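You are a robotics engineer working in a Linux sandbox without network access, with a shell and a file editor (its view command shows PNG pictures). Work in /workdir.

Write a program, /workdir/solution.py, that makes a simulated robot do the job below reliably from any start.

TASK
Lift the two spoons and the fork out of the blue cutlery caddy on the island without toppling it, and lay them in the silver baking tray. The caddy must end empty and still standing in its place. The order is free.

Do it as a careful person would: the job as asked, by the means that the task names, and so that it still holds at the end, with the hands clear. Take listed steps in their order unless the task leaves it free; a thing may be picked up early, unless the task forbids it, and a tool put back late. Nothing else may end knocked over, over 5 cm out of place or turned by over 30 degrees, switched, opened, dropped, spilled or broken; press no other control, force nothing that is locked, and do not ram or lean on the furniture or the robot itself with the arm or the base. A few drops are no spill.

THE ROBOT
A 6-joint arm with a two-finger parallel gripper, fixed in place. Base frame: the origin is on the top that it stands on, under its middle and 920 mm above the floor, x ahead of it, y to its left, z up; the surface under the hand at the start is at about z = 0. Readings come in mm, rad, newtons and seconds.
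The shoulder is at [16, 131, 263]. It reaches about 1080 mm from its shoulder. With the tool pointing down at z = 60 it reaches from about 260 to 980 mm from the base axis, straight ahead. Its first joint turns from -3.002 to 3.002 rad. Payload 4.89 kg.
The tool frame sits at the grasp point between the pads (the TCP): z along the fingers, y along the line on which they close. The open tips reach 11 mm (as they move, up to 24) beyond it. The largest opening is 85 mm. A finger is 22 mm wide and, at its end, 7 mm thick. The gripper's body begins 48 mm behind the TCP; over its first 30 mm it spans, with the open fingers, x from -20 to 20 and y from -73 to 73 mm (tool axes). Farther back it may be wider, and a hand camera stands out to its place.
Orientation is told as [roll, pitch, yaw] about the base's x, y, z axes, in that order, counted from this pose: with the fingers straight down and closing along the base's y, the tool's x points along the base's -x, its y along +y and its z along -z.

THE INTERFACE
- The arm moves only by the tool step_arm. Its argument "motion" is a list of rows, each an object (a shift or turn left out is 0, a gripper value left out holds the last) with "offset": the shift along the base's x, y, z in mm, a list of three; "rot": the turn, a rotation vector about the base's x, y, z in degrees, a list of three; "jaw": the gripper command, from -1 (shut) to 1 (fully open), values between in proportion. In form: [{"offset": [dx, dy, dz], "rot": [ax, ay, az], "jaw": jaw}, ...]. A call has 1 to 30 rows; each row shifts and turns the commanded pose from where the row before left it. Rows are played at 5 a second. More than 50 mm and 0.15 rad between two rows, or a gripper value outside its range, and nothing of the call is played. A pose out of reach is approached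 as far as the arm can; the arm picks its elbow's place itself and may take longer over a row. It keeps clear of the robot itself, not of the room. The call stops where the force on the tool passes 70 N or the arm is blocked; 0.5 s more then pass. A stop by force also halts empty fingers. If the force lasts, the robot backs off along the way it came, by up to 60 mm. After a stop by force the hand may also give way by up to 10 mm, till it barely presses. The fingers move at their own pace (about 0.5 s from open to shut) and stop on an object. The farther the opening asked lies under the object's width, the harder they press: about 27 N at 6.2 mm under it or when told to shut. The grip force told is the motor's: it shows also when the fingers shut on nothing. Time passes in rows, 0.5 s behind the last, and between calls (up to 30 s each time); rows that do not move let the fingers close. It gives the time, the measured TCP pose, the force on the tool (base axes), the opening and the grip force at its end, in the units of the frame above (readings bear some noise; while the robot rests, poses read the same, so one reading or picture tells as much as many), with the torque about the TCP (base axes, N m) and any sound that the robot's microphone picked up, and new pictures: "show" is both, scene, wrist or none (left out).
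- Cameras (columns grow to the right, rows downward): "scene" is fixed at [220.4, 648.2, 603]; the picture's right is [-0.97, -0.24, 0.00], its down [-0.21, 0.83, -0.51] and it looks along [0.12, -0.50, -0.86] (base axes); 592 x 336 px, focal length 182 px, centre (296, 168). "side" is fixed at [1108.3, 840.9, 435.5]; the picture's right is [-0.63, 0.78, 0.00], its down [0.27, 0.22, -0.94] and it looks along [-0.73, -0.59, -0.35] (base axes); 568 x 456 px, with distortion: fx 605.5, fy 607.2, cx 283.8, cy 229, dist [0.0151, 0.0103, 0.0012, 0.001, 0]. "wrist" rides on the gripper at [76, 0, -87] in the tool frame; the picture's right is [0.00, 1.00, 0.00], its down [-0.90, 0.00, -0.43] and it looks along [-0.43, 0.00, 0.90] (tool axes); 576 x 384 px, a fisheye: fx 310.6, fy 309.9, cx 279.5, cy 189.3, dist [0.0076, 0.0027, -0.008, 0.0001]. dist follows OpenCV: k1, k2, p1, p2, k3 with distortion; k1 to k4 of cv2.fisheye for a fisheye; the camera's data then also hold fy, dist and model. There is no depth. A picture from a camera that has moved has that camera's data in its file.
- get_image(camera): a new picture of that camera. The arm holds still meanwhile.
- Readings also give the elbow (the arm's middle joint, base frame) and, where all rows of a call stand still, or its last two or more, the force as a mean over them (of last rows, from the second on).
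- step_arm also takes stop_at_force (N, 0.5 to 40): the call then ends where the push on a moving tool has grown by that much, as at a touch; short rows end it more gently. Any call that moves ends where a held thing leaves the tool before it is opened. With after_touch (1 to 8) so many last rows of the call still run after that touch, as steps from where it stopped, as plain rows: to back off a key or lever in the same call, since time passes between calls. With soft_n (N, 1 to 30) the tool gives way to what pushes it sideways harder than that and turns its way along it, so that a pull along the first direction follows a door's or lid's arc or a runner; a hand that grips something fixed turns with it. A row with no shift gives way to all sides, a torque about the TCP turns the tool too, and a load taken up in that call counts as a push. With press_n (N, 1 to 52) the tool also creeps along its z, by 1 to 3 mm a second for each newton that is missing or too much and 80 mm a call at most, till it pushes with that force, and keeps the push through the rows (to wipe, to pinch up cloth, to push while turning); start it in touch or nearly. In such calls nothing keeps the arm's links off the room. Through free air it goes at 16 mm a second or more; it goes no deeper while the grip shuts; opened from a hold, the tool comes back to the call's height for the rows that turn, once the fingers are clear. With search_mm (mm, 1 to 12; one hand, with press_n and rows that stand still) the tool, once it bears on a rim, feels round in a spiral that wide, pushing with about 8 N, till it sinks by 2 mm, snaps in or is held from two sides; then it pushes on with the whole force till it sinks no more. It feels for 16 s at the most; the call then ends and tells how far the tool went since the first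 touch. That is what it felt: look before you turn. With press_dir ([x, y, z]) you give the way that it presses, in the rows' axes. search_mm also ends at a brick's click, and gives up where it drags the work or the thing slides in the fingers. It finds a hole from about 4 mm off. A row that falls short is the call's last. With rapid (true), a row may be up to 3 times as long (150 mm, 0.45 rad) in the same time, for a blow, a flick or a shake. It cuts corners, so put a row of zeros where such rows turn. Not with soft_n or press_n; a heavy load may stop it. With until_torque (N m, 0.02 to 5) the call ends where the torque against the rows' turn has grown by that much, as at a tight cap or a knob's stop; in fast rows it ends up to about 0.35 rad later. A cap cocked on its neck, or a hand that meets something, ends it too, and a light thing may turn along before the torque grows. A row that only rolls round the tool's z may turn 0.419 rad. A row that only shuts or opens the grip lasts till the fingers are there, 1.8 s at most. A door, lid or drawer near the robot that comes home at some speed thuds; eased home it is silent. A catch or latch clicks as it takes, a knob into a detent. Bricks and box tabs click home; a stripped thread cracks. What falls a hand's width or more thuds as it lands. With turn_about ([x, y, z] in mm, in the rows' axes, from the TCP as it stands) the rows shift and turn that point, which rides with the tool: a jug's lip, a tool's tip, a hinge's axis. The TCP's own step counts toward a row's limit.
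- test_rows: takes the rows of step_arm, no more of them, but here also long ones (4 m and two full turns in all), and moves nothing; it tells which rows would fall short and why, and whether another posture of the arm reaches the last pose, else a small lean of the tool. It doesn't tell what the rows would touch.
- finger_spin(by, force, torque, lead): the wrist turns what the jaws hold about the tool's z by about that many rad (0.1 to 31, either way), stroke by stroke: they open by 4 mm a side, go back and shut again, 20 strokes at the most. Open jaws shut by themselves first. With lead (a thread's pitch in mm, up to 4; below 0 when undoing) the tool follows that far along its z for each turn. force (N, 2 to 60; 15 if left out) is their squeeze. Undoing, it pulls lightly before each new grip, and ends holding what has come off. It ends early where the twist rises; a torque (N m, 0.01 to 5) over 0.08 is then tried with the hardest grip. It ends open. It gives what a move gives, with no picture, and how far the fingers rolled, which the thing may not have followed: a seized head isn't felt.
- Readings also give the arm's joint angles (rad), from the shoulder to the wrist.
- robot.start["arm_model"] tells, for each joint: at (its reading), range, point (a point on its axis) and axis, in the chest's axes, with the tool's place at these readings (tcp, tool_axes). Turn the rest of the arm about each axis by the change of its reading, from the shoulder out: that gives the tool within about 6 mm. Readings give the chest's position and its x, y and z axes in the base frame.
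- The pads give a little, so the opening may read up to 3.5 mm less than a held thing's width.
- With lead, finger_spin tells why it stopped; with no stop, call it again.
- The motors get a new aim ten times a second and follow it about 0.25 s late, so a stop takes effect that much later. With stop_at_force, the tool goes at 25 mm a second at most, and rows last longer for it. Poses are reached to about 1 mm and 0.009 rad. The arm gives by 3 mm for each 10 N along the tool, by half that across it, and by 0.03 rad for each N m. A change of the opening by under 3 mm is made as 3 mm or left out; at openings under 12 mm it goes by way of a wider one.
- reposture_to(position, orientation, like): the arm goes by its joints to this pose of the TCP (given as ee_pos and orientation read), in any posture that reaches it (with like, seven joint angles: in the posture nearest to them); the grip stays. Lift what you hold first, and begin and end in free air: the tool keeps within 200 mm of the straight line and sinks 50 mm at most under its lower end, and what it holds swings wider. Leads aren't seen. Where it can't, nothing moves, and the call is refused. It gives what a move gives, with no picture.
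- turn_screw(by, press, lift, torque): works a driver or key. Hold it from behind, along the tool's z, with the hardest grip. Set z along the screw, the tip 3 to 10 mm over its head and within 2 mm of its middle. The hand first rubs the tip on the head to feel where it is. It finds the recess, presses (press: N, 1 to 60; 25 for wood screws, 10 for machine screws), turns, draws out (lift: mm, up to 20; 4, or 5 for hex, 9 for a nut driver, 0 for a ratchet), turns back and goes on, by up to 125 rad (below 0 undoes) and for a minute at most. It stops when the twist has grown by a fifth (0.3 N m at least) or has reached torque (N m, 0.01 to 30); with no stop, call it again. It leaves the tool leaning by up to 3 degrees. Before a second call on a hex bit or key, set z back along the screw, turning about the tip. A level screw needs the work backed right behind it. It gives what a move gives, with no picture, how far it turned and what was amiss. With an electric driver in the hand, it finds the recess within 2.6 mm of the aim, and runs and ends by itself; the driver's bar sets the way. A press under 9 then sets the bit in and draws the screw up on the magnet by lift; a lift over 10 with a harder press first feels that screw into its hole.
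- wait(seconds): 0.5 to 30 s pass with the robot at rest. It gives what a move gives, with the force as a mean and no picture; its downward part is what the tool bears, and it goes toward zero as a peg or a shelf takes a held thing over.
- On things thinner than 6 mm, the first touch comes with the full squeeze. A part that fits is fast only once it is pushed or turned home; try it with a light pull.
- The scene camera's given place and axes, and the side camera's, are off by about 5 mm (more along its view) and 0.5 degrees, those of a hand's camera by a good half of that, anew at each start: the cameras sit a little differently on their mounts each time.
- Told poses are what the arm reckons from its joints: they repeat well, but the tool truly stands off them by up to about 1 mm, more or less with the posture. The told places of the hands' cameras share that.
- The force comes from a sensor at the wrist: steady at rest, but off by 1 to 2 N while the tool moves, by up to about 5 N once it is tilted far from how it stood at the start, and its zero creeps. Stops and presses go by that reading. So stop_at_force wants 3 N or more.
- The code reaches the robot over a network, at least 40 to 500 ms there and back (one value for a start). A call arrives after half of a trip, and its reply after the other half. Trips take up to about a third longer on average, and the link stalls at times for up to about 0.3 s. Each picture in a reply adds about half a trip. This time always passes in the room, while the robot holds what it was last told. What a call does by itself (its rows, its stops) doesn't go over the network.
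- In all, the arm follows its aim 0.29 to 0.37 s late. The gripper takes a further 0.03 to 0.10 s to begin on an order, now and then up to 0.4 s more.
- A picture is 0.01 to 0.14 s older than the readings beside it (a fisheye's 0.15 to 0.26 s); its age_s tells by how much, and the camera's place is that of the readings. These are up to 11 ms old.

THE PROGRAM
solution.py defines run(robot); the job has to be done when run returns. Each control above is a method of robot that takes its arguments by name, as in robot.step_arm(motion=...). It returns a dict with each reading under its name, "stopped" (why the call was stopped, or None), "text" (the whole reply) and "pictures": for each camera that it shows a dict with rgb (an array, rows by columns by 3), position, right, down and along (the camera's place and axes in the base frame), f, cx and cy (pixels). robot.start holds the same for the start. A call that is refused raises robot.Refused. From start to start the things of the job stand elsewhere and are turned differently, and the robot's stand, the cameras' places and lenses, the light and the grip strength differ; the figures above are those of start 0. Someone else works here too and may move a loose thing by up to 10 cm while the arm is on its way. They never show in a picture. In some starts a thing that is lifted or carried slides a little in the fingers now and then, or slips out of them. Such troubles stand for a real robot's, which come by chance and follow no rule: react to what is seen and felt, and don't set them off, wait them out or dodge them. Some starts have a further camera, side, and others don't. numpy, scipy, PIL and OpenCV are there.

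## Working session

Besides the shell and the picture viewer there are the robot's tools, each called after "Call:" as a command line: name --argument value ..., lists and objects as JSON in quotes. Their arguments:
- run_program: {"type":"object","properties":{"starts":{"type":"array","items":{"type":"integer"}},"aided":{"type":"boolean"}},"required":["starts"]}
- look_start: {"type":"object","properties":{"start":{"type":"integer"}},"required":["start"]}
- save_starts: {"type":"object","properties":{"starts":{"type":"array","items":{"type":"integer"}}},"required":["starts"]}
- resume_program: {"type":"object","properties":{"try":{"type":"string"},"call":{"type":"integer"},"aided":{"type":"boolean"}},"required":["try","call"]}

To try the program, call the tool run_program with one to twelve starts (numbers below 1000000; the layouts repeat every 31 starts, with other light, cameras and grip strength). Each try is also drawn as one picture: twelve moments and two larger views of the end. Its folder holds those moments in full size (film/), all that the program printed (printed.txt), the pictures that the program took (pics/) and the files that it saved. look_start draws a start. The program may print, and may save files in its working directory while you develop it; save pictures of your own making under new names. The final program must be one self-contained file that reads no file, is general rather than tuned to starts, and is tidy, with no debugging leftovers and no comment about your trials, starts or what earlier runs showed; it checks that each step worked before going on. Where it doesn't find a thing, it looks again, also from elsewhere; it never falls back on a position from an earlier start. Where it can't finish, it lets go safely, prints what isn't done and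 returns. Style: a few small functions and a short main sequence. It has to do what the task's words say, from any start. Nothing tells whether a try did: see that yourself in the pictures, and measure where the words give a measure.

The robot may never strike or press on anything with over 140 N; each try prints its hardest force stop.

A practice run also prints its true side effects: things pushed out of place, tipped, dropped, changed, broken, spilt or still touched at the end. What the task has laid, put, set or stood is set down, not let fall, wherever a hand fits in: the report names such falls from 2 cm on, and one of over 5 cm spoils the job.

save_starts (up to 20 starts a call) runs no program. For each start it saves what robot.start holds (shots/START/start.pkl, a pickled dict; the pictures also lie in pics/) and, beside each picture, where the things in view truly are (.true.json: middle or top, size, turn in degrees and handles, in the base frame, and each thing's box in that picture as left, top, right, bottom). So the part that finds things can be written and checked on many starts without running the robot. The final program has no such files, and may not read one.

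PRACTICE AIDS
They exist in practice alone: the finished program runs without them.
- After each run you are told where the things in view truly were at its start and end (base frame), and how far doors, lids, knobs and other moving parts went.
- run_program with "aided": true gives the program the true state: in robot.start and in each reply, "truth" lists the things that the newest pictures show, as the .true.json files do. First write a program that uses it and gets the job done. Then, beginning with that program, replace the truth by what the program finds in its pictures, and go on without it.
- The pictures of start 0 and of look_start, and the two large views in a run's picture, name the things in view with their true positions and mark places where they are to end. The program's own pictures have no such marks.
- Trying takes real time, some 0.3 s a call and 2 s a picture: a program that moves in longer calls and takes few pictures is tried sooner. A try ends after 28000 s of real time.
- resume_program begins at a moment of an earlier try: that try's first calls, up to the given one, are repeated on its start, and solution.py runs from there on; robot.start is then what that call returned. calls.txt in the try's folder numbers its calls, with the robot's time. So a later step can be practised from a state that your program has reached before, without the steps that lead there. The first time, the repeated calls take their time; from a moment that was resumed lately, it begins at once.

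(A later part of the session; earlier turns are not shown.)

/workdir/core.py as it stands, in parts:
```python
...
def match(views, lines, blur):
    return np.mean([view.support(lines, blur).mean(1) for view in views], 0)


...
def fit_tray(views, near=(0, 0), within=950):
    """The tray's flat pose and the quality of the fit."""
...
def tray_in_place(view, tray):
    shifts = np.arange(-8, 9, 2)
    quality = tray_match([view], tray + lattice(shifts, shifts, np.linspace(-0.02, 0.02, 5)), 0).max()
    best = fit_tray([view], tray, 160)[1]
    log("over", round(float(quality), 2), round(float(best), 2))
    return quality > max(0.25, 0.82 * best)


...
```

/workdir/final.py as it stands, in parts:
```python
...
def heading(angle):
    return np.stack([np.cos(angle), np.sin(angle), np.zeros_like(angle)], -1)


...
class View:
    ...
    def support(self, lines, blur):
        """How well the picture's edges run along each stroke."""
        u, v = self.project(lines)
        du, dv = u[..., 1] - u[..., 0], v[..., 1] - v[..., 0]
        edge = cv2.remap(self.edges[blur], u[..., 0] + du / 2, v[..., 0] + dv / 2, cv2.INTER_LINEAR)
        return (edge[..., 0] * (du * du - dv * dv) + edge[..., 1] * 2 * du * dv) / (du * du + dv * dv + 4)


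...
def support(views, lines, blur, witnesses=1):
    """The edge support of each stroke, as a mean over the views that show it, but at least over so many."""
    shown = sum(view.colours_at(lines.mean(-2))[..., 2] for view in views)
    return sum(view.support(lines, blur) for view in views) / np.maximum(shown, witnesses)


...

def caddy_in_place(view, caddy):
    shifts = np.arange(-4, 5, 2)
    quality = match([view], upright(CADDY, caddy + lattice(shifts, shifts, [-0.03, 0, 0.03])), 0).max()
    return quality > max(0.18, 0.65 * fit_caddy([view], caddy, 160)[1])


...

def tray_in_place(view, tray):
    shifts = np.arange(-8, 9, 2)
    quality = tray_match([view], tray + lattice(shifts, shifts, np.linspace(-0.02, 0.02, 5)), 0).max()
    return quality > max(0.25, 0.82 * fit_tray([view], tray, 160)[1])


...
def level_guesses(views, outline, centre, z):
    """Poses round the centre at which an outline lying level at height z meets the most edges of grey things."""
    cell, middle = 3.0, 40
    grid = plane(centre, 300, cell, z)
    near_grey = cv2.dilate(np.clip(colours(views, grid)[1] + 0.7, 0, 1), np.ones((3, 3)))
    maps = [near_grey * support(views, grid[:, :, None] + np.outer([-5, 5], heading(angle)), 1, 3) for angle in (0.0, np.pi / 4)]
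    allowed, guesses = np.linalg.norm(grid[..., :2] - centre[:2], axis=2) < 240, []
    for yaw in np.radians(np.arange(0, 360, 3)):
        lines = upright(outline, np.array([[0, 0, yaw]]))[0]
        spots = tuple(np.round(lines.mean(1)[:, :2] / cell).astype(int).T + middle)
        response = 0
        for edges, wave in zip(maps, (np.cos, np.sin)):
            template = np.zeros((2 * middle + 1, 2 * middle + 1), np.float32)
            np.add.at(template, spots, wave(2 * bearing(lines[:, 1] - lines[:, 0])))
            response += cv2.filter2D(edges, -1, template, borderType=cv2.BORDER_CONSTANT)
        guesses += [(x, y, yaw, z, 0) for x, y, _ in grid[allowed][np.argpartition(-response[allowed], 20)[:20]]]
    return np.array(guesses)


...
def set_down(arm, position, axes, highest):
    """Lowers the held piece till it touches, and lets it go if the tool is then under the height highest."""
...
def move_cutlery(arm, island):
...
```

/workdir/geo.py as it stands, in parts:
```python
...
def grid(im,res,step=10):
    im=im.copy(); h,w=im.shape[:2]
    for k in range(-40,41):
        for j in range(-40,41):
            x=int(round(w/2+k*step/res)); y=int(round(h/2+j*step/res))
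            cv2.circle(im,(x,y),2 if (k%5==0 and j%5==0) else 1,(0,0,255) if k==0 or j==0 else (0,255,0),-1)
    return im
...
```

```bash
cd /workdir && cp core.py core_v14.py && python3 - <<'E'
import re
s=open('core.py').read()
s=''.join(l for l in s.splitlines(True) if not re.match(r'\s*log\(',l))
def rep(a,b):
    global s
    assert s.count(a)==1,(a,s.count(a))
    s=s.replace(a,b)
rep('''    best = fit_tray([view], tray, 160)[1]
    return quality > max(0.25, 0.82 * best)''','''    return quality > max(0.25, 0.82 * fit_tray([view], tray, 160)[1])''')
open('final.py','w').write(s)
E
awk 'length>120{print FILENAME": "FNR": "length}' final.py; python3 -m pyflakes final.py 2>&1 | head; wc -l final.py; sed -n 395,735p final.py
```

```text
final.py: 338: 129
final.py: 417: 130
final.py: 420: 125
python3.13: No module named pyflakes
731 final.py

# ---------------------------------------------------------------- moving

def tool_axes(yaw, tilt=0.0, roll=0.0):
    """The tool with its fingers down, tilted toward the yaw and then rolled about that heading."""
    return Rotation.from_euler("ZXY", [yaw, roll, -tilt]).as_matrix() @ FINGERS_DOWN


def posture(position, axes):
    """The tool's lean (a rotation vector) and twist, counted from its bearing."""
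    turn = about_z(-bearing(position)) * Rotation.from_matrix(axes @ FINGERS_DOWN)
    twist = wrap(2 * np.arctan2(*turn.as_quat()[2:]))
    return np.r_[(turn * about_z(-twist)).as_rotvec(), twist]


def rows_between(start, goal, step, turn=0.135):
    """Rows along a straight line that bends round the base and keeps the wrist within its range."""
    points = np.linspace(start[0], goal[0], 1000)
    radius = np.linalg.norm(points[:, :2], axis=1, keepdims=True)
    points[:, :2] *= np.maximum(1, min(radius[0, 0], radius[-1, 0], 480) / radius)
    postures = np.linspace(posture(*start), posture(*goal), len(points))
    turns = about_z(bearing(points)) * Rotation.from_rotvec(postures[:, :3]) * about_z(postures[:, 3])
    effort = np.maximum(np.linalg.norm(np.diff(points, axis=0), axis=1) / step, (turns[1:] * turns[:-1].inv()).magnitude() / turn)
    total = np.r_[0, np.cumsum(effort + 1e-9)]
    marks = np.searchsorted(total, np.linspace(0, total[-1], int(total[-1]) + 2))
    return [{"offset": (points[b] - points[a]).tolist(), "rot": (turns[b] * turns[a].inv()).as_rotvec(degrees=True).tolist()}
            for a, b in zip(marks[:-1], marks[1:])]


class Arm:
    def __init__(self, robot):
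        self.robot, self.state = robot, robot.start
        self.mounting_error = np.zeros(3)
        self.grasp, self.slips = None, []

    def pose(self):
        axes = Rotation.from_euler("xyz", self.state["orientation"]).as_matrix() @ FINGERS_DOWN
        return np.array(self.state["ee_pos"], float), axes

    def holds(self):
        return self.state["finger_force"] > 5 and self.state["width"] > 1.2

    def can_reach(self, axes, *positions):
        poses = [self.pose()] + [(position, axes) for position in positions]
        rows = [row for start, goal in zip(poses, poses[1:]) for row in rows_between(start, goal, 200, 0.4)]
        return "would fall short" not in self.robot.test_rows(motion=rows)["text"]

    def play(self, rows, **options):
        """Plays rows, and notes where a held piece is lost."""
        held = self.holds()
        self.state = self.robot.step_arm(motion=rows, **options)
        if held and not self.holds():
            self.slips.append(self.pose()[0])

    def move(self, position, axes, step=44, **options):
        """Tells whether the tool got there."""
        for _ in range(5):
            rows = rows_between(self.pose(), (position, axes), step)
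            self.play(rows[:30], **options)
            if len(rows) <= 30 or self.state["stopped"]:
                break
        return np.linalg.norm(self.pose()[0] - position) < 4

    def travel(self, position, axes):
        """Moves through free air; where the robot's own body is in the way, by a detour farther out."""
        if self.move(position, axes) or self.state["stopped"]:
            return not self.state["stopped"]
        for point, turned in (self.pose(), (position, axes)):
            self.move(580 * heading(bearing(point)) + UP * max(point[2], LOOK_HEIGHT), turned)
        return self.move(position, axes)

    def shift(self, offset, step=44, **options):
        position, axes = self.pose()
        return self.move(position + offset, axes, step, **options)

    def rise_to(self, height):
        if self.pose()[0][2] < height - 5:
            self.shift(UP * (height - self.pose()[0][2]))

    def grip(self, opening, rise=0.0):
        self.state = self.robot.step_arm(motion=[{"jaw": 2 * opening / WIDE - 1, "offset": [0.0, 0.0, rise]}])

    def look(self):
        self.play([{}])
        picture = self.robot.get_image(camera="wrist")["pictures"]["wrist"]
        return View(picture, self.state["width"], self.mounting_error)

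    def look_round(self, centre, count):
        """So many pictures from over the centre, with the tool turned to another side for each."""
        self.rise_to(CARRY_HEIGHT)
        if not self.holds():
            self.grip(WIDE)
        position = heading(bearing(centre[:2])) * np.clip(np.hypot(*centre[:2]), *LOOK_RADII) + UP * LOOK_HEIGHT
        twists = ((np.arange(count) + 0.5) / count - 0.5) * 2 * np.pi
        views = []
        for twist in twists * (1 if posture(*self.pose())[3] < 0 else -1):
            self.travel(position, tool_axes(bearing(position) + twist))
            views.append(self.look())
        return views


# ---------------------------------------------------------------- finding the things

class Island:
    """What is known of the things: the caddy's and the tray's poses, and the laid pieces in the tray's frame."""

    def __init__(self):
        self.caddy = self.tray = None
        self.laid = np.empty((0, 3))

    def in_tray(self, pieces):
        return (abs(spine(from_base(self.tray, pieces[:, :3]))) < TRAY_HALF - 8).all((1, 2))


def survey(arm, island):
    """Finds the caddy and the tray in a fan of pictures from high up."""
    arm.rise_to(380)
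    for radius, height, bearings in ((500, 480, (-55, 0, 55)), (600, 400, (-70, -25, 25, 70))):
        views = []
        for angle in np.radians(bearings) * (1 if arm.pose()[0][1] < 0 else -1):
            for tilt in (-0.3, 0.25):
                arm.travel(radius * heading(angle) + UP * height, tool_axes(angle, tilt))
                views.append(arm.look())
        (caddy, caddy_quality), (tray, tray_quality) = fit_caddy(views), fit_tray(views)
        if caddy_quality > 0.25 and tray_quality > 0.35:
            island.caddy, island.tray = caddy, tray
            return
    raise Stuck("the caddy and the tray were not both found")


def inspect_caddy(arm, island):
    """Looks into the caddy from all round; gives the pieces that stand in it."""
    for _ in range(3):
        views = arm.look_round(island.caddy, 6)
        caddy, correction, quality = calibrate(views, fit_caddy(views, island.caddy, 200)[0])
        centred = np.linalg.norm((caddy - island.caddy)[:2]) < 25
        island.caddy = caddy
        if centred and quality > 0.45:
            arm.mounting_error += correction
            return find_standing(views, caddy)
        if centred:
            survey(arm, island)
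    raise Stuck("the caddy could not be made out from near by")


def inspect_tray(arm, island):
    """Looks at the tray from all round and notes the pieces that lie within its rim."""
    for _ in range(3):
        views = arm.look_round(island.tray, 4)
        tray, quality = fit_tray(views, island.tray, 200)
        centred = np.linalg.norm((tray - island.tray)[:2]) < 40
        island.tray = tray
        if centred and quality > 0.4:
            pieces = find_lying(views, tray, tray)
            island.laid = from_base(tray, pieces[island.in_tray(pieces), :3])
            return
        if quality <= 0.4:
            survey(arm, island)
    raise Stuck("the tray could not be made out from near by")


def find_stray(arm, island):
    """Searches for a piece outside the tray, first where one was lost; gives it and the pieces near it."""
    ends = np.array([island.caddy, island.tray])
    ring = [end + 250 * heading(angle) for end in ends for angle in np.radians([45, 135, 225, 315])]
    places = arm.slips[::-1] + list(np.linspace(*ends, 3)) + [place for place in ring if -1.15 < bearing(place) < 1.65]
    for place in places:
        pieces = find_lying(arm.look_round(place, 4), island.tray, place)
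        for guess in pieces[~island.in_tray(pieces)]:
            near = pieces if guess[5] > 0.45 else find_lying(arm.look_round(guess, 4), island.tray, guess)
            same = np.flatnonzero((np.linalg.norm(near[:, :2] - guess[:2], axis=1) < 40) & ~island.in_tray(near))
            if len(same):
                return near[same[0]], np.delete(near, same[0], 0)
    return None


# ---------------------------------------------------------------- picking and laying

def head_grasp(head, frame, side):
    """A grasp on the faces of a standing piece's head, the fingers slanting down and outward (side 1) or inward."""
    along, across = frame[:, 0], side * frame[:, 1] * np.sign(frame[:2, 1] @ head[:2])
    x, z = unit(-along - across), unit(across - along)
    offset = (HEAD_TO_MIDDLE + 6, -8, 0)
    return Grasp(head - 10 * z, np.c_[x, np.cross(z, x), z], along, LAYING_TILT, LAYING_ROLL, offset)


def pick_standing(arm, island, pieces, misses):
    """Lifts the highest piece out of the caddy; after a miss, another piece or side is tried."""
    pieces = sorted(pieces, key=lambda piece: -piece[0][2])
    grasps = [head_grasp(*piece, side) for side in (1, -1) for piece in pieces]
    grasps = [grasps[(misses + i) % len(grasps)] for i in range(len(grasps))]
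    grasp = next((g for g in grasps if arm.can_reach(g.axes, g.position + 70 * g.way_out, g.position)), None)
    if grasp is None:
        raise Stuck("the pieces in the caddy are out of reach")
    arm.grasp = grasp
    arm.grip(19)
    if not arm.move(grasp.position + 70 * grasp.way_out, grasp.axes) or not caddy_in_place(arm.look(), island.caddy):
        return False
    if arm.move(grasp.position, grasp.axes, 20, stop_at_force=4):
        arm.grip(0)
    if not arm.holds():
        arm.grip(19)
        arm.shift(70 * grasp.way_out, 20)
        return False
    arm.shift(190 * unit(grasp.way_out + UP), 25)
    return True


def handle_grasps(piece):
    """Grasps from above on the edges of a lying piece's handle."""
    (middle,), (frame,) = lying_frames(piece[None])
    for way, spot, tilt in lattice([1, -1], np.arange(-80, 21, 10), np.radians([0, -20, -35])):
        axes, turned = tool_axes(0, tilt), frame * [way, way, 1]
        offset = [way * spot, 0, 0] - 22 * axes[:, 2]
        yield Grasp(middle + turned @ offset, turned @ axes, UP, tilt, 0.0, offset * [1, 0, 0])


def room_for(grasp, island, others):
    """How far the hand stays from the caddy, and its tips from the tray's rim and from other pieces."""
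    hand = HAND @ grasp.axes.T + grasp.position
    tips = hand[HAND[:, 2] == HAND[:, 2].max()]
    caddy = np.maximum(abs(from_base(island.caddy, hand)[:, :2]).max(1) - CADDY_HALF, hand[:, 2] - GABLE[2][1])
    rim = abs((abs(from_base(island.tray, tips)[:, :2]) - TRAY_HALF).max(1) + TRAY_RIM / 2) - TRAY_RIM / 2
    pieces = np.linalg.norm(spine(others).reshape(-1, 1, 2) - tips[:, :2], axis=2) - 12
    return min(caddy.min(), rim.min(), max(pieces.min(initial=np.inf), 0))


def pick_lying(arm, island, piece, others):
    """Lifts a lying piece by its handle, as near to its middle as there is room."""
    rooms = [(room_for(grasp, island, others), grasp) for grasp in handle_grasps(piece)]
    ranked = sorted((option for option in rooms if option[0] > -3), key=lambda option: (
        0.05 * abs(option[1].offset[0]) - 10 * option[1].tilt - min(option[0], 12) + RNG.normal()))
    grasp = next((g for _, g in ranked if arm.can_reach(g.axes, g.position + UP * 230, g.position)), None)
    if grasp is None:
        raise Stuck("a piece lies where the hand cannot get at it")
    arm.grasp = grasp
    arm.grip(28)
    if arm.move(grasp.position + UP * 230, grasp.axes) and arm.move(grasp.position + UP * 130, grasp.axes):
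        arm.move(grasp.position - UP * 6, grasp.axes, 8, stop_at_force=4)
        if arm.pose()[0][2] < grasp.position[2] + 10:
            arm.grip(0, rise=0.5)
    if not (arm.holds() and arm.state["width"] < 17):
        arm.grip(28)
    elif arm.state["width"] < 5:
        arm.grasp = grasp._replace(roll=LAYING_ROLL)
    arm.shift(UP * 100, 20)
    return arm.holds()


def choose_spot(arm, island):
    """The tool's place and axes for a free spot in the tray, lengthwise if the arm can lay the piece so."""
    spots = lattice(np.arange(-140, 141, 10.0), np.arange(-90, 91, 5.0), np.radians(np.arange(0, 360, 15)))
    points = spine(spots)
    room = np.minimum((TRAY_HALF - TRAY_RIM - 20 - abs(points)).min((1, 2)), 28)
    for point in spine(island.laid).reshape(-1, 2):
        room = np.minimum(room, np.linalg.norm(points - point, axis=2).min(1) - 40)
    merit = room - 0.03 * np.linalg.norm(spots[:, :2], axis=1) - 20 * abs(np.sin(spots[:, 2]))
    spots = to_base(island.tray, spots)
    positions = (spots + about_z(spots[:, 2]).apply(arm.grasp.offset)) * [1, 1, 0]
    radii, options = np.linalg.norm(positions, axis=1), {}
    for yaw, least in lattice(np.unique(spots[:, 2]), [0, NEAREST_UPRIGHT]):
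        best = np.where((spots[:, 2] == yaw) & (radii > least), merit, -np.inf).argmax()
        axes = tool_axes(spots[best, 2], arm.grasp.tilt, arm.grasp.roll)
        options[best] = (merit[best] - abs(posture(positions[best], axes)[3]), positions[best], axes)
    for _, position, axes in sorted(options.values(), key=lambda option: -option[0]):
        if arm.can_reach(axes, position + UP * CARRY_HEIGHT, position + UP * 15):
            return position, axes
    raise Stuck("no place in the tray is within reach")


def set_down(arm, position, axes, highest):
    """Lowers the held piece till it touches, and lets it go if the tool is then under the height highest."""
    if arm.move(position + UP * 70, axes) and arm.holds():
        arm.move(position + UP * 15, axes, 5, stop_at_force=4)
    if arm.pose()[0][2] < highest:
        arm.grip(26, rise=3.0)
    # A piece let go on its edge leans on the lower finger: leaving to that side lets it settle flat.
    arm.shift(60 * unit(UP - 1.3 * axes[2, 1] * axes[:, 1]), 15)


def lay(arm, island):
    """Carries the held piece to the tray and lays it there, unless it is lost on the way."""
    for attempt in range(4):
        arm.rise_to(CARRY_HEIGHT)
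        position, axes = choose_spot(arm, island)
        if arm.holds() and arm.travel(position + UP * CARRY_HEIGHT, axes):
            if attempt > 1 or tray_in_place(arm.look(), island.tray):
                set_down(arm, position, axes, 50)
        if not arm.holds():
            return
        inspect_tray(arm, island)
    raise Stuck("a piece could not be set down in the tray")


def let_go(arm, island):
    """Sets a piece that is still held down where the tray was last seen, and lifts the hand clear."""
    arm.rise_to(CARRY_HEIGHT)
    if arm.holds():
        position = heading(bearing(island.tray)) * max(np.hypot(*island.tray[:2]), NEAREST_UPRIGHT)
        axes = tool_axes(bearing(position) - np.pi / 2, arm.grasp.tilt, arm.grasp.roll)
        arm.travel(position + UP * CARRY_HEIGHT, axes)
        set_down(arm, position, axes, np.inf)
        arm.rise_to(CARRY_HEIGHT)


# ---------------------------------------------------------------- the job

def move_cutlery(arm, island):
    survey(arm, island)
    misses = 0
    for _ in range(ATTEMPTS):
        if standing := inspect_caddy(arm, island):
            picked = pick_standing(arm, island, standing, misses // 2)
        elif len(island.laid) == PIECES:
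            return
        elif stray := find_stray(arm, island):
            picked = pick_lying(arm, island, *stray)
        else:
            inspect_tray(arm, island)
            if len(island.laid) == PIECES:
                return
            raise Stuck("the caddy is empty, but a piece was not found")
        misses = 0 if picked else misses + 1
        if arm.holds():
            lay(arm, island)
            inspect_tray(arm, island)
    raise Stuck("too many attempts failed")


def run(robot):
    arm, island = Arm(robot), Island()
    try:
        move_cutlery(arm, island)
        print("Done: the caddy stands empty and the three pieces lie in the tray.")
    except (Stuck, robot.Refused) as trouble:
        let_go(arm, island)
        print(f"Not done: {trouble}; {len(island.laid)} of {PIECES} pieces were seen in the tray.")
```

```bash
cd /workdir && python3 - <<'E'
s=open('final.py').read()
def rep(a,b):
    global s
    assert s.count(a)==1,(a,s.count(a))
    s=s.replace(a,b)
rep('''    maps = [near_grey * support(views, grid[:, :, None] + np.outer([-5, 5], heading(angle)), 1, 3) for angle in (0.0, np.pi / 4)]
''','''    probes = [grid[:, :, None] + np.outer([-5, 5], heading(angle)) for angle in (0.0, np.pi / 4)]
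    maps = [near_grey * support(views, lines, 1, 3) for lines in probes]
''')
rep('''    effort = np.maximum(np.linalg.norm(np.diff(points, axis=0), axis=1) / step, (turns[1:] * turns[:-1].inv()).magnitude() / turn)
    total = np.r_[0, np.cumsum(effort + 1e-9)]
''','''    lengths, angles = np.linalg.norm(np.diff(points, axis=0), axis=1), (turns[1:] * turns[:-1].inv()).magnitude()
    total = np.r_[0, np.cumsum(np.maximum(lengths / step, angles / turn) + 1e-9)]
''')
rep('''    return [{"offset": (points[b] - points[a]).tolist(), "rot": (turns[b] * turns[a].inv()).as_rotvec(degrees=True).tolist()}
            for a, b in zip(marks[:-1], marks[1:])]
''','''    return [{"offset": (points[b] - points[a]).tolist(),
             "rot": (turns[b] * turns[a].inv()).as_rotvec(degrees=True).tolist()} for a, b in zip(marks, marks[1:])]
''')
rep("set_down(arm, position, axes, 50)","set_down(arm, position, axes, 50 + 10 * attempt)")
rep('''class Arm:
    def __init__''','''class Arm:
    """The robot with its latest readings, its present grasp and the places where it lost a piece."""

    def __init__''')
rep('''    """Searches for a piece outside the tray, first where one was lost; gives it and the pieces near it."""
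''','''    """Searches for a piece outside the tray, first where one was lost; gives it and the pieces near it.

    A faint sighting counts only if a look from straight above confirms it.
    """
''')
rep('''def move_cutlery(arm, island):
''','''def move_cutlery(arm, island):
    """Moves piece after piece, till the caddy is seen empty and all of them are seen in the tray."""
''')
rep('''def caddy_in_place(view, caddy):
''','''def caddy_in_place(view, caddy):
    """Whether the view still shows the caddy at this pose, and no better elsewhere."""
''')
rep('''def tray_in_place(view, tray):
''','''def tray_in_place(view, tray):
    """Whether the view still shows the tray at this pose, and no better elsewhere."""
''')
open('final.py','w').write(s)
E
awk 'length>120{print FILENAME": "FNR": "length}' final.py; grep -nE "log|open\(|pickle|truth|import" final.py; cp final.py solution.py; python3 - <<'E'
import ast,collections
t=ast.parse(open('/workdir/solution.py').read())
used=collections.Counter(n.id for n in ast.walk(t) if isinstance(n,ast.Name) and isinstance(n.ctx,ast.Load))
used.update(n.attr for n in ast.walk(t) if isinstance(n,ast.Attribute))
for n in ast.walk(t):
    if isinstance(n,(ast.FunctionDef,ast.ClassDef)) and not used[n.name]: print('unused def',n.name)
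    if isinstance(n,ast.Name) and isinstance(n.ctx,ast.Store) and not used[n.id] and n.id!='_': print('unused',n.id,n.lineno)
E
python3 -c "import solution"; md5sum solution.py
```

```text
6:from collections import namedtuple
8:import cv2
9:import numpy as np
10:from scipy.spatial.transform import Rotation
unused def run
unused def __init__
unused def __init__
unused def __init__
unused TRAY_FLOOR 18
414df5fe31d4716601396bf7ae205ede  solution.py
```

Call:
run_program --starts '[57,58,59,60,61,62,63,64,65,67,68,69]'

```text
start 57: the program ran to its end; ended at 371 s after 185 calls; force stops 0; side effects: none; picture: runs/015_start57/film.png
truly, at the start (base frame, mm): spoon middle [591.0, 329.0, 101.0], turned 93.0 degrees; baking tray middle [323.0, 569.0, 9.0], turned -34.0 degrees; spoon middle [594.0, 267.0, 93.0], turned 93.0 degrees; fork middle [652.0, 236.0, 100.0], turned -88.0 degrees; cutlery caddy middle [622.0, 282.0, 74.0], turned -177.0 degrees; mug middle [301.0, 44.0, 49.0], turned 135.0 degrees
truly, at the end (base frame, mm): spoon middle [323.0, 564.0, 8.0], turned -29.0 degrees; baking tray middle [323.0, 569.0, 9.0], turned -34.0 degrees; spoon middle [314.0, 487.0, 8.0], turned -30.0 degrees; fork middle [348.0, 637.0, 6.0], turned -31.0 degrees; cutlery caddy middle [621.0, 284.0, 74.0], turned -178.0 degrees
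Done: the caddy stands empty and the three pieces lie in the tray.

start 58: the program ran to its end; ended at 360 s after 188 calls; force stops 0; side effects: none; picture: runs/015_start58/film.png
truly, at the start (base frame, mm): spoon middle [598.0, 471.0, 101.0], turned 93.0 degrees; baking tray middle [348.0, 615.0, 9.0], turned 86.0 degrees; spoon middle [602.0, 409.0, 93.0], turned 93.0 degrees; fork middle [660.0, 378.0, 100.0], turned -88.0 degrees; cutlery caddy middle [629.0, 424.0, 74.0], turned -177.0 degrees; mug middle [309.0, 186.0, 49.0], turned 135.0 degrees
truly, at the end (base frame, mm): spoon middle [344.0, 612.0, 8.0], turned -89.0 degrees; baking tray middle [348.0, 615.0, 9.0], turned 86.0 degrees; spoon middle [269.0, 591.0, 8.0], turned 89.0 degrees; fork middle [423.0, 642.0, 15.0], turned -95.0 degrees; cutlery caddy middle [629.0, 425.0, 74.0], turned -177.0 degrees
truly, parts that move: island top near drawer slides from 0 (shut) to 390 (open) mm: 0 at the start, 0 to 0 on the way, 0 at the end
Done: the caddy stands empty and the three pieces lie in the tray.

start 59: the program ran to its end; ended at 374 s after 186 calls; force stops 0; side effects: none; picture: runs/015_start59/film.png
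truly, at the start (base frame, mm): spoon middle [598.0, 400.0, 101.0], turned 93.0 degrees; baking tray middle [252.0, 522.0, 9.0], turned -144.0 degrees; spoon middle [602.0, 339.0, 93.0], turned 93.0 degrees; fork middle [660.0, 308.0, 100.0], turned -88.0 degrees; cutlery caddy middle [629.0, 354.0, 74.0], turned -177.0 degrees; mug middle [309.0, 116.0, 49.0], turned 135.0 degrees
truly, at the end (base frame, mm): spoon middle [252.0, 520.0, 8.0], turned 42.0 degrees; baking tray middle [252.0, 522.0, 9.0], turned -144.0 degrees; spoon middle [288.0, 455.0, 8.0], turned 42.0 degrees; fork middle [211.0, 579.0, 6.0], turned 38.0 degrees; cutlery caddy middle [629.0, 354.0, 74.0], turned -177.0 degrees
truly, parts that move: island top near drawer slides from 0 (shut) to 390 (open) mm: 0 at the start, 0 to 0 on the way, 0 at the end
Done: the caddy stands empty and the three pieces lie in the tray.

start 60: the program ran to its end; ended at 368 s after 185 calls; force stops 0; side effects: none; picture: runs/015_start60/film.png
truly, at the start (base frame, mm): spoon middle [727.0, 395.0, 101.0], turned 93.0 degrees; baking tray middle [254.0, 326.0, 9.0], turned 36.0 degrees; spoon middle [730.0, 333.0, 93.0], turned 93.0 degrees; fork middle [789.0, 302.0, 100.0], turned -88.0 degrees; cutlery caddy middle [758.0, 348.0, 74.0], turned -177.0 degrees; mug middle [437.0, 110.0, 49.0], turned 135.0 degrees
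truly, at the end (base frame, mm): spoon middle [259.0, 327.0, 8.0], turned 41.0 degrees; baking tray middle [254.0, 326.0, 9.0], turned 36.0 degrees; spoon middle [295.0, 264.0, 8.0], turned 42.0 degrees; fork middle [186.0, 365.0, 6.0], turned 40.0 degrees; cutlery caddy middle [758.0, 349.0, 74.0], turned -177.0 degrees; mug middle [437.0, 110.0, 49.0], turned 135.0 degrees
Done: the caddy stands empty and the three pieces lie in the tray.

start 61: the program ran to its end; ended at 384 s after 185 calls; force stops 0; side effects: none; picture: runs/015_start61/film.png
truly, at the start (base frame, mm): spoon middle [644.0, 426.0, 101.0], turned 93.0 degrees; baking tray middle [252.0, 631.0, 9.0], turned -152.0 degrees; spoon middle [647.0, 364.0, 93.0], turned 93.0 degrees; fork middle [705.0, 333.0, 100.0], turned -88.0 degrees; cutlery caddy middle [675.0, 379.0, 74.0], turned -177.0 degrees; mug middle [354.0, 141.0, 49.0], turned 135.0 degrees
truly, at the end (base frame, mm): spoon middle [251.0, 630.0, 8.0], turned 33.0 degrees; baking tray middle [252.0, 631.0, 9.0], turned -152.0 degrees; spoon middle [215.0, 699.0, 8.0], turned 34.0 degrees; fork middle [290.0, 561.0, 6.0], turned 29.0 degrees; cutlery caddy middle [675.0, 379.0, 74.0], turned -177.0 degrees
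truly, parts that move: island top near drawer slides from 0 (shut) to 390 (open) mm: 0 at the start, 0 to 0 on the way, 0 at the end
Done: the caddy stands empty and the three pieces lie in the tray.

start 62: the program ran to its end; ended at 369 s after 185 calls; force stops 0; side effects: none; picture: runs/015_start62/film.png
truly, at the start (base frame, mm): spoon middle [646.0, 352.0, 101.0], turned 93.0 degrees; baking tray middle [360.0, 466.0, 9.0], turned -6.0 degrees; spoon middle [650.0, 291.0, 93.0], turned 93.0 degrees; fork middle [708.0, 260.0, 100.0], turned -88.0 degrees; cutlery caddy middle [677.0, 305.0, 74.0], turned -177.0 degrees
truly, at the end (base frame, mm): spoon middle [363.0, 466.0, 8.0], turned -2.0 degrees; baking tray middle [360.0, 466.0, 9.0], turned -6.0 degrees; spoon middle [352.0, 393.0, 8.0], turned -2.0 degrees; fork middle [340.0, 543.0, 15.0], turned -7.0 degrees; cutlery caddy middle [677.0, 306.0, 74.0], turned -177.0 degrees
Done: the caddy stands empty and the three pieces lie in the tray.

start 63: the program ran to its end; ended at 362 s after 185 calls; force stops 0; side effects: none; picture: runs/015_start63/film.png
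truly, at the start (base frame, mm): spoon middle [600.0, 399.0, 101.0], turned 93.0 degrees; baking tray middle [235.0, 392.0, 9.0], turned -139.0 degrees; spoon middle [603.0, 337.0, 93.0], turned 93.0 degrees; fork middle [662.0, 306.0, 100.0], turned -88.0 degrees; cutlery caddy middle [631.0, 352.0, 74.0], turned -177.0 degrees; mug middle [310.0, 114.0, 49.0], turned 135.0 degrees
truly, at the end (base frame, mm): spoon middle [236.0, 391.0, 8.0], turned 46.0 degrees; baking tray middle [236.0, 392.0, 9.0], turned -139.0 degrees; spoon middle [186.0, 450.0, 8.0], turned 45.0 degrees; fork middle [284.0, 334.0, 6.0], turned 44.0 degrees; cutlery caddy middle [631.0, 352.0, 74.0], turned -177.0 degrees
truly, parts that move: island top near drawer slides from 0 (shut) to 390 (open) mm: 0 at the start, 0 to 0 on the way, 0 at the end
Done: the caddy stands empty and the three pieces lie in the tray.

start 64: the program ran to its end; ended at 345 s after 185 calls; force stops 0; side effects: none; picture: runs/015_start64/film.png
truly, at the start (base frame, mm): spoon middle [567.0, 235.0, 101.0], turned 93.0 degrees; baking tray middle [231.0, 471.0, 9.0], turned -66.0 degrees; spoon middle [570.0, 173.0, 93.0], turned 93.0 degrees; fork middle [629.0, 142.0, 100.0], turned -88.0 degrees; cutlery caddy middle [598.0, 188.0, 74.0], turned -177.0 degrees
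truly, at the end (base frame, mm): spoon middle [230.0, 466.0, 8.0], turned 119.0 degrees; baking tray middle [231.0, 471.0, 9.0], turned -66.0 degrees; spoon middle [166.0, 435.0, 8.0], turned 119.0 degrees; fork middle [278.0, 526.0, 15.0], turned 114.0 degrees; cutlery caddy middle [598.0, 189.0, 74.0], turned -177.0 degrees
Done: the caddy stands empty and the three pieces lie in the tray.

start 65: the program ran to its end; ended at 387 s after 185 calls; force stops 0; side effects: none; picture: runs/015_start65/film.png
truly, at the start (base frame, mm): spoon middle [591.0, 259.0, 101.0], turned 93.0 degrees; baking tray middle [357.0, 494.0, 9.0], turned 32.0 degrees; spoon middle [595.0, 197.0, 93.0], turned 93.0 degrees; fork middle [653.0, 166.0, 100.0], turned -88.0 degrees; cutlery caddy middle [622.0, 212.0, 74.0], turned -177.0 degrees; mug middle [301.0, -26.0, 49.0], turned 135.0 degrees
truly, at the end (base frame, mm): spoon middle [368.0, 494.0, 8.0], turned 37.0 degrees; baking tray middle [357.0, 494.0, 9.0], turned 32.0 degrees; spoon middle [424.0, 447.0, 8.0], turned 36.0 degrees; fork middle [314.0, 548.0, 6.0], turned 35.0 degrees; cutlery caddy middle [622.0, 212.0, 74.0], turned -177.0 degrees
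Done: the caddy stands empty and the three pieces lie in the tray.

start 67: the program ran to its end; ended at 515 s after 266 calls; force stops 0; side effects: none; picture: runs/015_start67/film.png
truly, at the start (base frame, mm): spoon middle [619.0, 216.0, 101.0], turned 93.0 degrees; baking tray middle [132.0, 385.0, 9.0], turned -103.0 degrees; spoon middle [622.0, 154.0, 93.0], turned 93.0 degrees; fork middle [681.0, 123.0, 100.0], turned -88.0 degrees; cutlery caddy middle [650.0, 169.0, 74.0], turned -177.0 degrees; mug middle [329.0, -69.0, 49.0], turned 135.0 degrees
truly, at the end (base frame, mm): spoon middle [144.0, 387.0, 8.0], turned 83.0 degrees; baking tray middle [135.0, 385.0, 9.0], turned -104.0 degrees; spoon middle [217.0, 407.0, 8.0], turned 79.0 degrees; fork middle [68.0, 394.0, 6.0], turned 77.0 degrees; cutlery caddy middle [650.0, 170.0, 74.0], turned -177.0 degrees
Done: the caddy stands empty and the three pieces lie in the tray.

start 68: the program ran to its end; ended at 393 s after 185 calls; force stops 0; side effects: none; picture: runs/015_start68/film.png
truly, at the start (base frame, mm): spoon middle [583.0, 416.0, 101.0], turned 93.0 degrees; baking tray middle [269.0, 534.0, 9.0], turned -16.0 degrees; spoon middle [586.0, 354.0, 93.0], turned 93.0 degrees; fork middle [645.0, 323.0, 100.0], turned -88.0 degrees; cutlery caddy middle [614.0, 369.0, 74.0], turned -177.0 degrees
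truly, at the end (base frame, mm): spoon middle [268.0, 537.0, 8.0], turned -10.0 degrees; baking tray middle [269.0, 534.0, 9.0], turned -16.0 degrees; spoon middle [270.0, 613.0, 8.0], turned -10.0 degrees; fork middle [248.0, 460.0, 6.0], turned -12.0 degrees; cutlery caddy middle [614.0, 369.0, 74.0], turned -177.0 degrees
truly, parts that move: island top near drawer slides from 0 (shut) to 390 (open) mm: 0 at the start, 0 to 0 on the way, 0 at the end
Done: the caddy stands empty and the three pieces lie in the tray.

start 69: the program ran to its end; ended at 379 s after 188 calls; force stops 0; side effects: none; picture: runs/015_start69/film.png
truly, at the start (base frame, mm): spoon middle [285.0, 723.0, 101.0], turned 138.0 degrees; baking tray middle [51.0, 693.0, 9.0], turned 91.0 degrees; spoon middle [331.0, 682.0, 93.0], turned 138.0 degrees; fork middle [394.0, 701.0, 100.0], turned -43.0 degrees; cutlery caddy middle [340.0, 712.0, 74.0], turned -132.0 degrees
truly, at the end (base frame, mm): spoon middle [55.0, 687.0, 8.0], turned -84.0 degrees; baking tray middle [51.0, 693.0, 9.0], turned 91.0 degrees; spoon middle [126.0, 723.0, 8.0], turned -85.0 degrees; fork middle [-19.0, 661.0, 6.0], turned -86.0 degrees; cutlery caddy middle [338.0, 713.0, 74.0], turned -133.0 degrees
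Done: the caddy stands empty and the three pieces lie in the tray.
```

```bash
cd /workdir && ls runs/015_start58/pics | tail -14; ls runs/015_start58/film; head -c 1500 runs/015_start58/calls.txt; python3 - <<'E'
from PIL import Image
import glob
ims=[]
for s in (58,62,64,67):
    fs=sorted(glob.glob(f'runs/015_start{s}/pics/*wrist.png'))
    print(s,len(fs))
    for f in (fs[-9],fs[-8]): ims.append(Image.open(f))
W=Image.new('RGB',(576*2,384*4))
for i,im in enumerate(ims): W.paste(im,((i%2)*576,(i//2)*384))
W.save('v/ends15.png')
E
```

```text
199_wrist.json
199_wrist.png
204_wrist.json
204_wrist.png
207_wrist.json
207_wrist.png
210_wrist.json
210_wrist.png
213_wrist.json
213_wrist.png
217_wrist.json
217_wrist.png
220_wrist.json
220_wrist.png
00_0s.png
01_19s.png
02_39s.png
03_66s.png
04_84s.png
05_103s.png
06_136s.png
07_171s.png
08_206s.png
09_265s.png
10_314s.png
11_360s.png
1 1.4 s step_arm
2 3.8 s step_arm
3 4.8 s step_arm
4 4.9 s get_image
5 6.9 s step_arm
6 7.9 s step_arm
7 8.1 s get_image
8 11.2 s step_arm
9 12.2 s step_arm
10 12.3 s get_image
11 14.3 s step_arm
12 15.3 s step_arm
13 15.4 s get_image
14 18.6 s step_arm
15 19.6 s step_arm
16 19.7 s get_image
17 21.6 s step_arm
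18 22.6 s step_arm
19 22.8 s get_image
20 26.0 s step_arm
21 32.8 s step_arm
22 34.0 s step_arm
23 35.1 s step_arm
24 35.2 s get_image
25 37.7 s step_arm
26 38.7 s step_arm
27 38.8 s get_image
28 41.3 s step_arm
29 42.4 s step_arm
30 42.5 s get_image
31 45.0 s step_arm
32 46.0 s step_arm
33 46.2 s get_image
34 48.7 s step_arm
35 49.8 s step_arm
36 49.9 s get_image
37 52.4 s step_arm
38 53.4 s step_arm
39 53.6 s get_image
40 65.6 s test_rows
41 67.1 s step_arm
42 71.3 s step_arm
43 72.3 s step_arm
44 72.4 s get_image
45 76.3 s step_arm
46 77.5 s step_arm
47 80.0 s step_arm
48 80.1 s test_rows
49 80.3 s test_rows
50 84.1 s step_arm
51 85.1 s step_arm
52 85.2 s get_image
53 87.4 s step_arm
54 90.2 s step_arm
55 91.9 s step_arm
56 93.7 s step_arm
57 95.3 s step_arm
58 96.7 s step_arm
59 98.7 s step_arm
60 99.7 s step_arm
61 99.9 s get_image
62 103.2 s step_arm
63 104.2 s step_arm
64 104.4 s get_image
65 107.7 s step_arm
66 108.7 s step_arm
67 108.8 s get_image
68 112.1 s step_arm
69 113.1 s step_arm
70 113.3 s get_image
71 128.7 s step_arm
72 131.2 s step_arm
73 132.2 s step_arm
74 132.4 s get_image
75 134.9 s step_arm
76 135.9 s step_arm
77 136.0 s get_image
78 138.6 s ste58 49
62 49
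64 49
67 70
```

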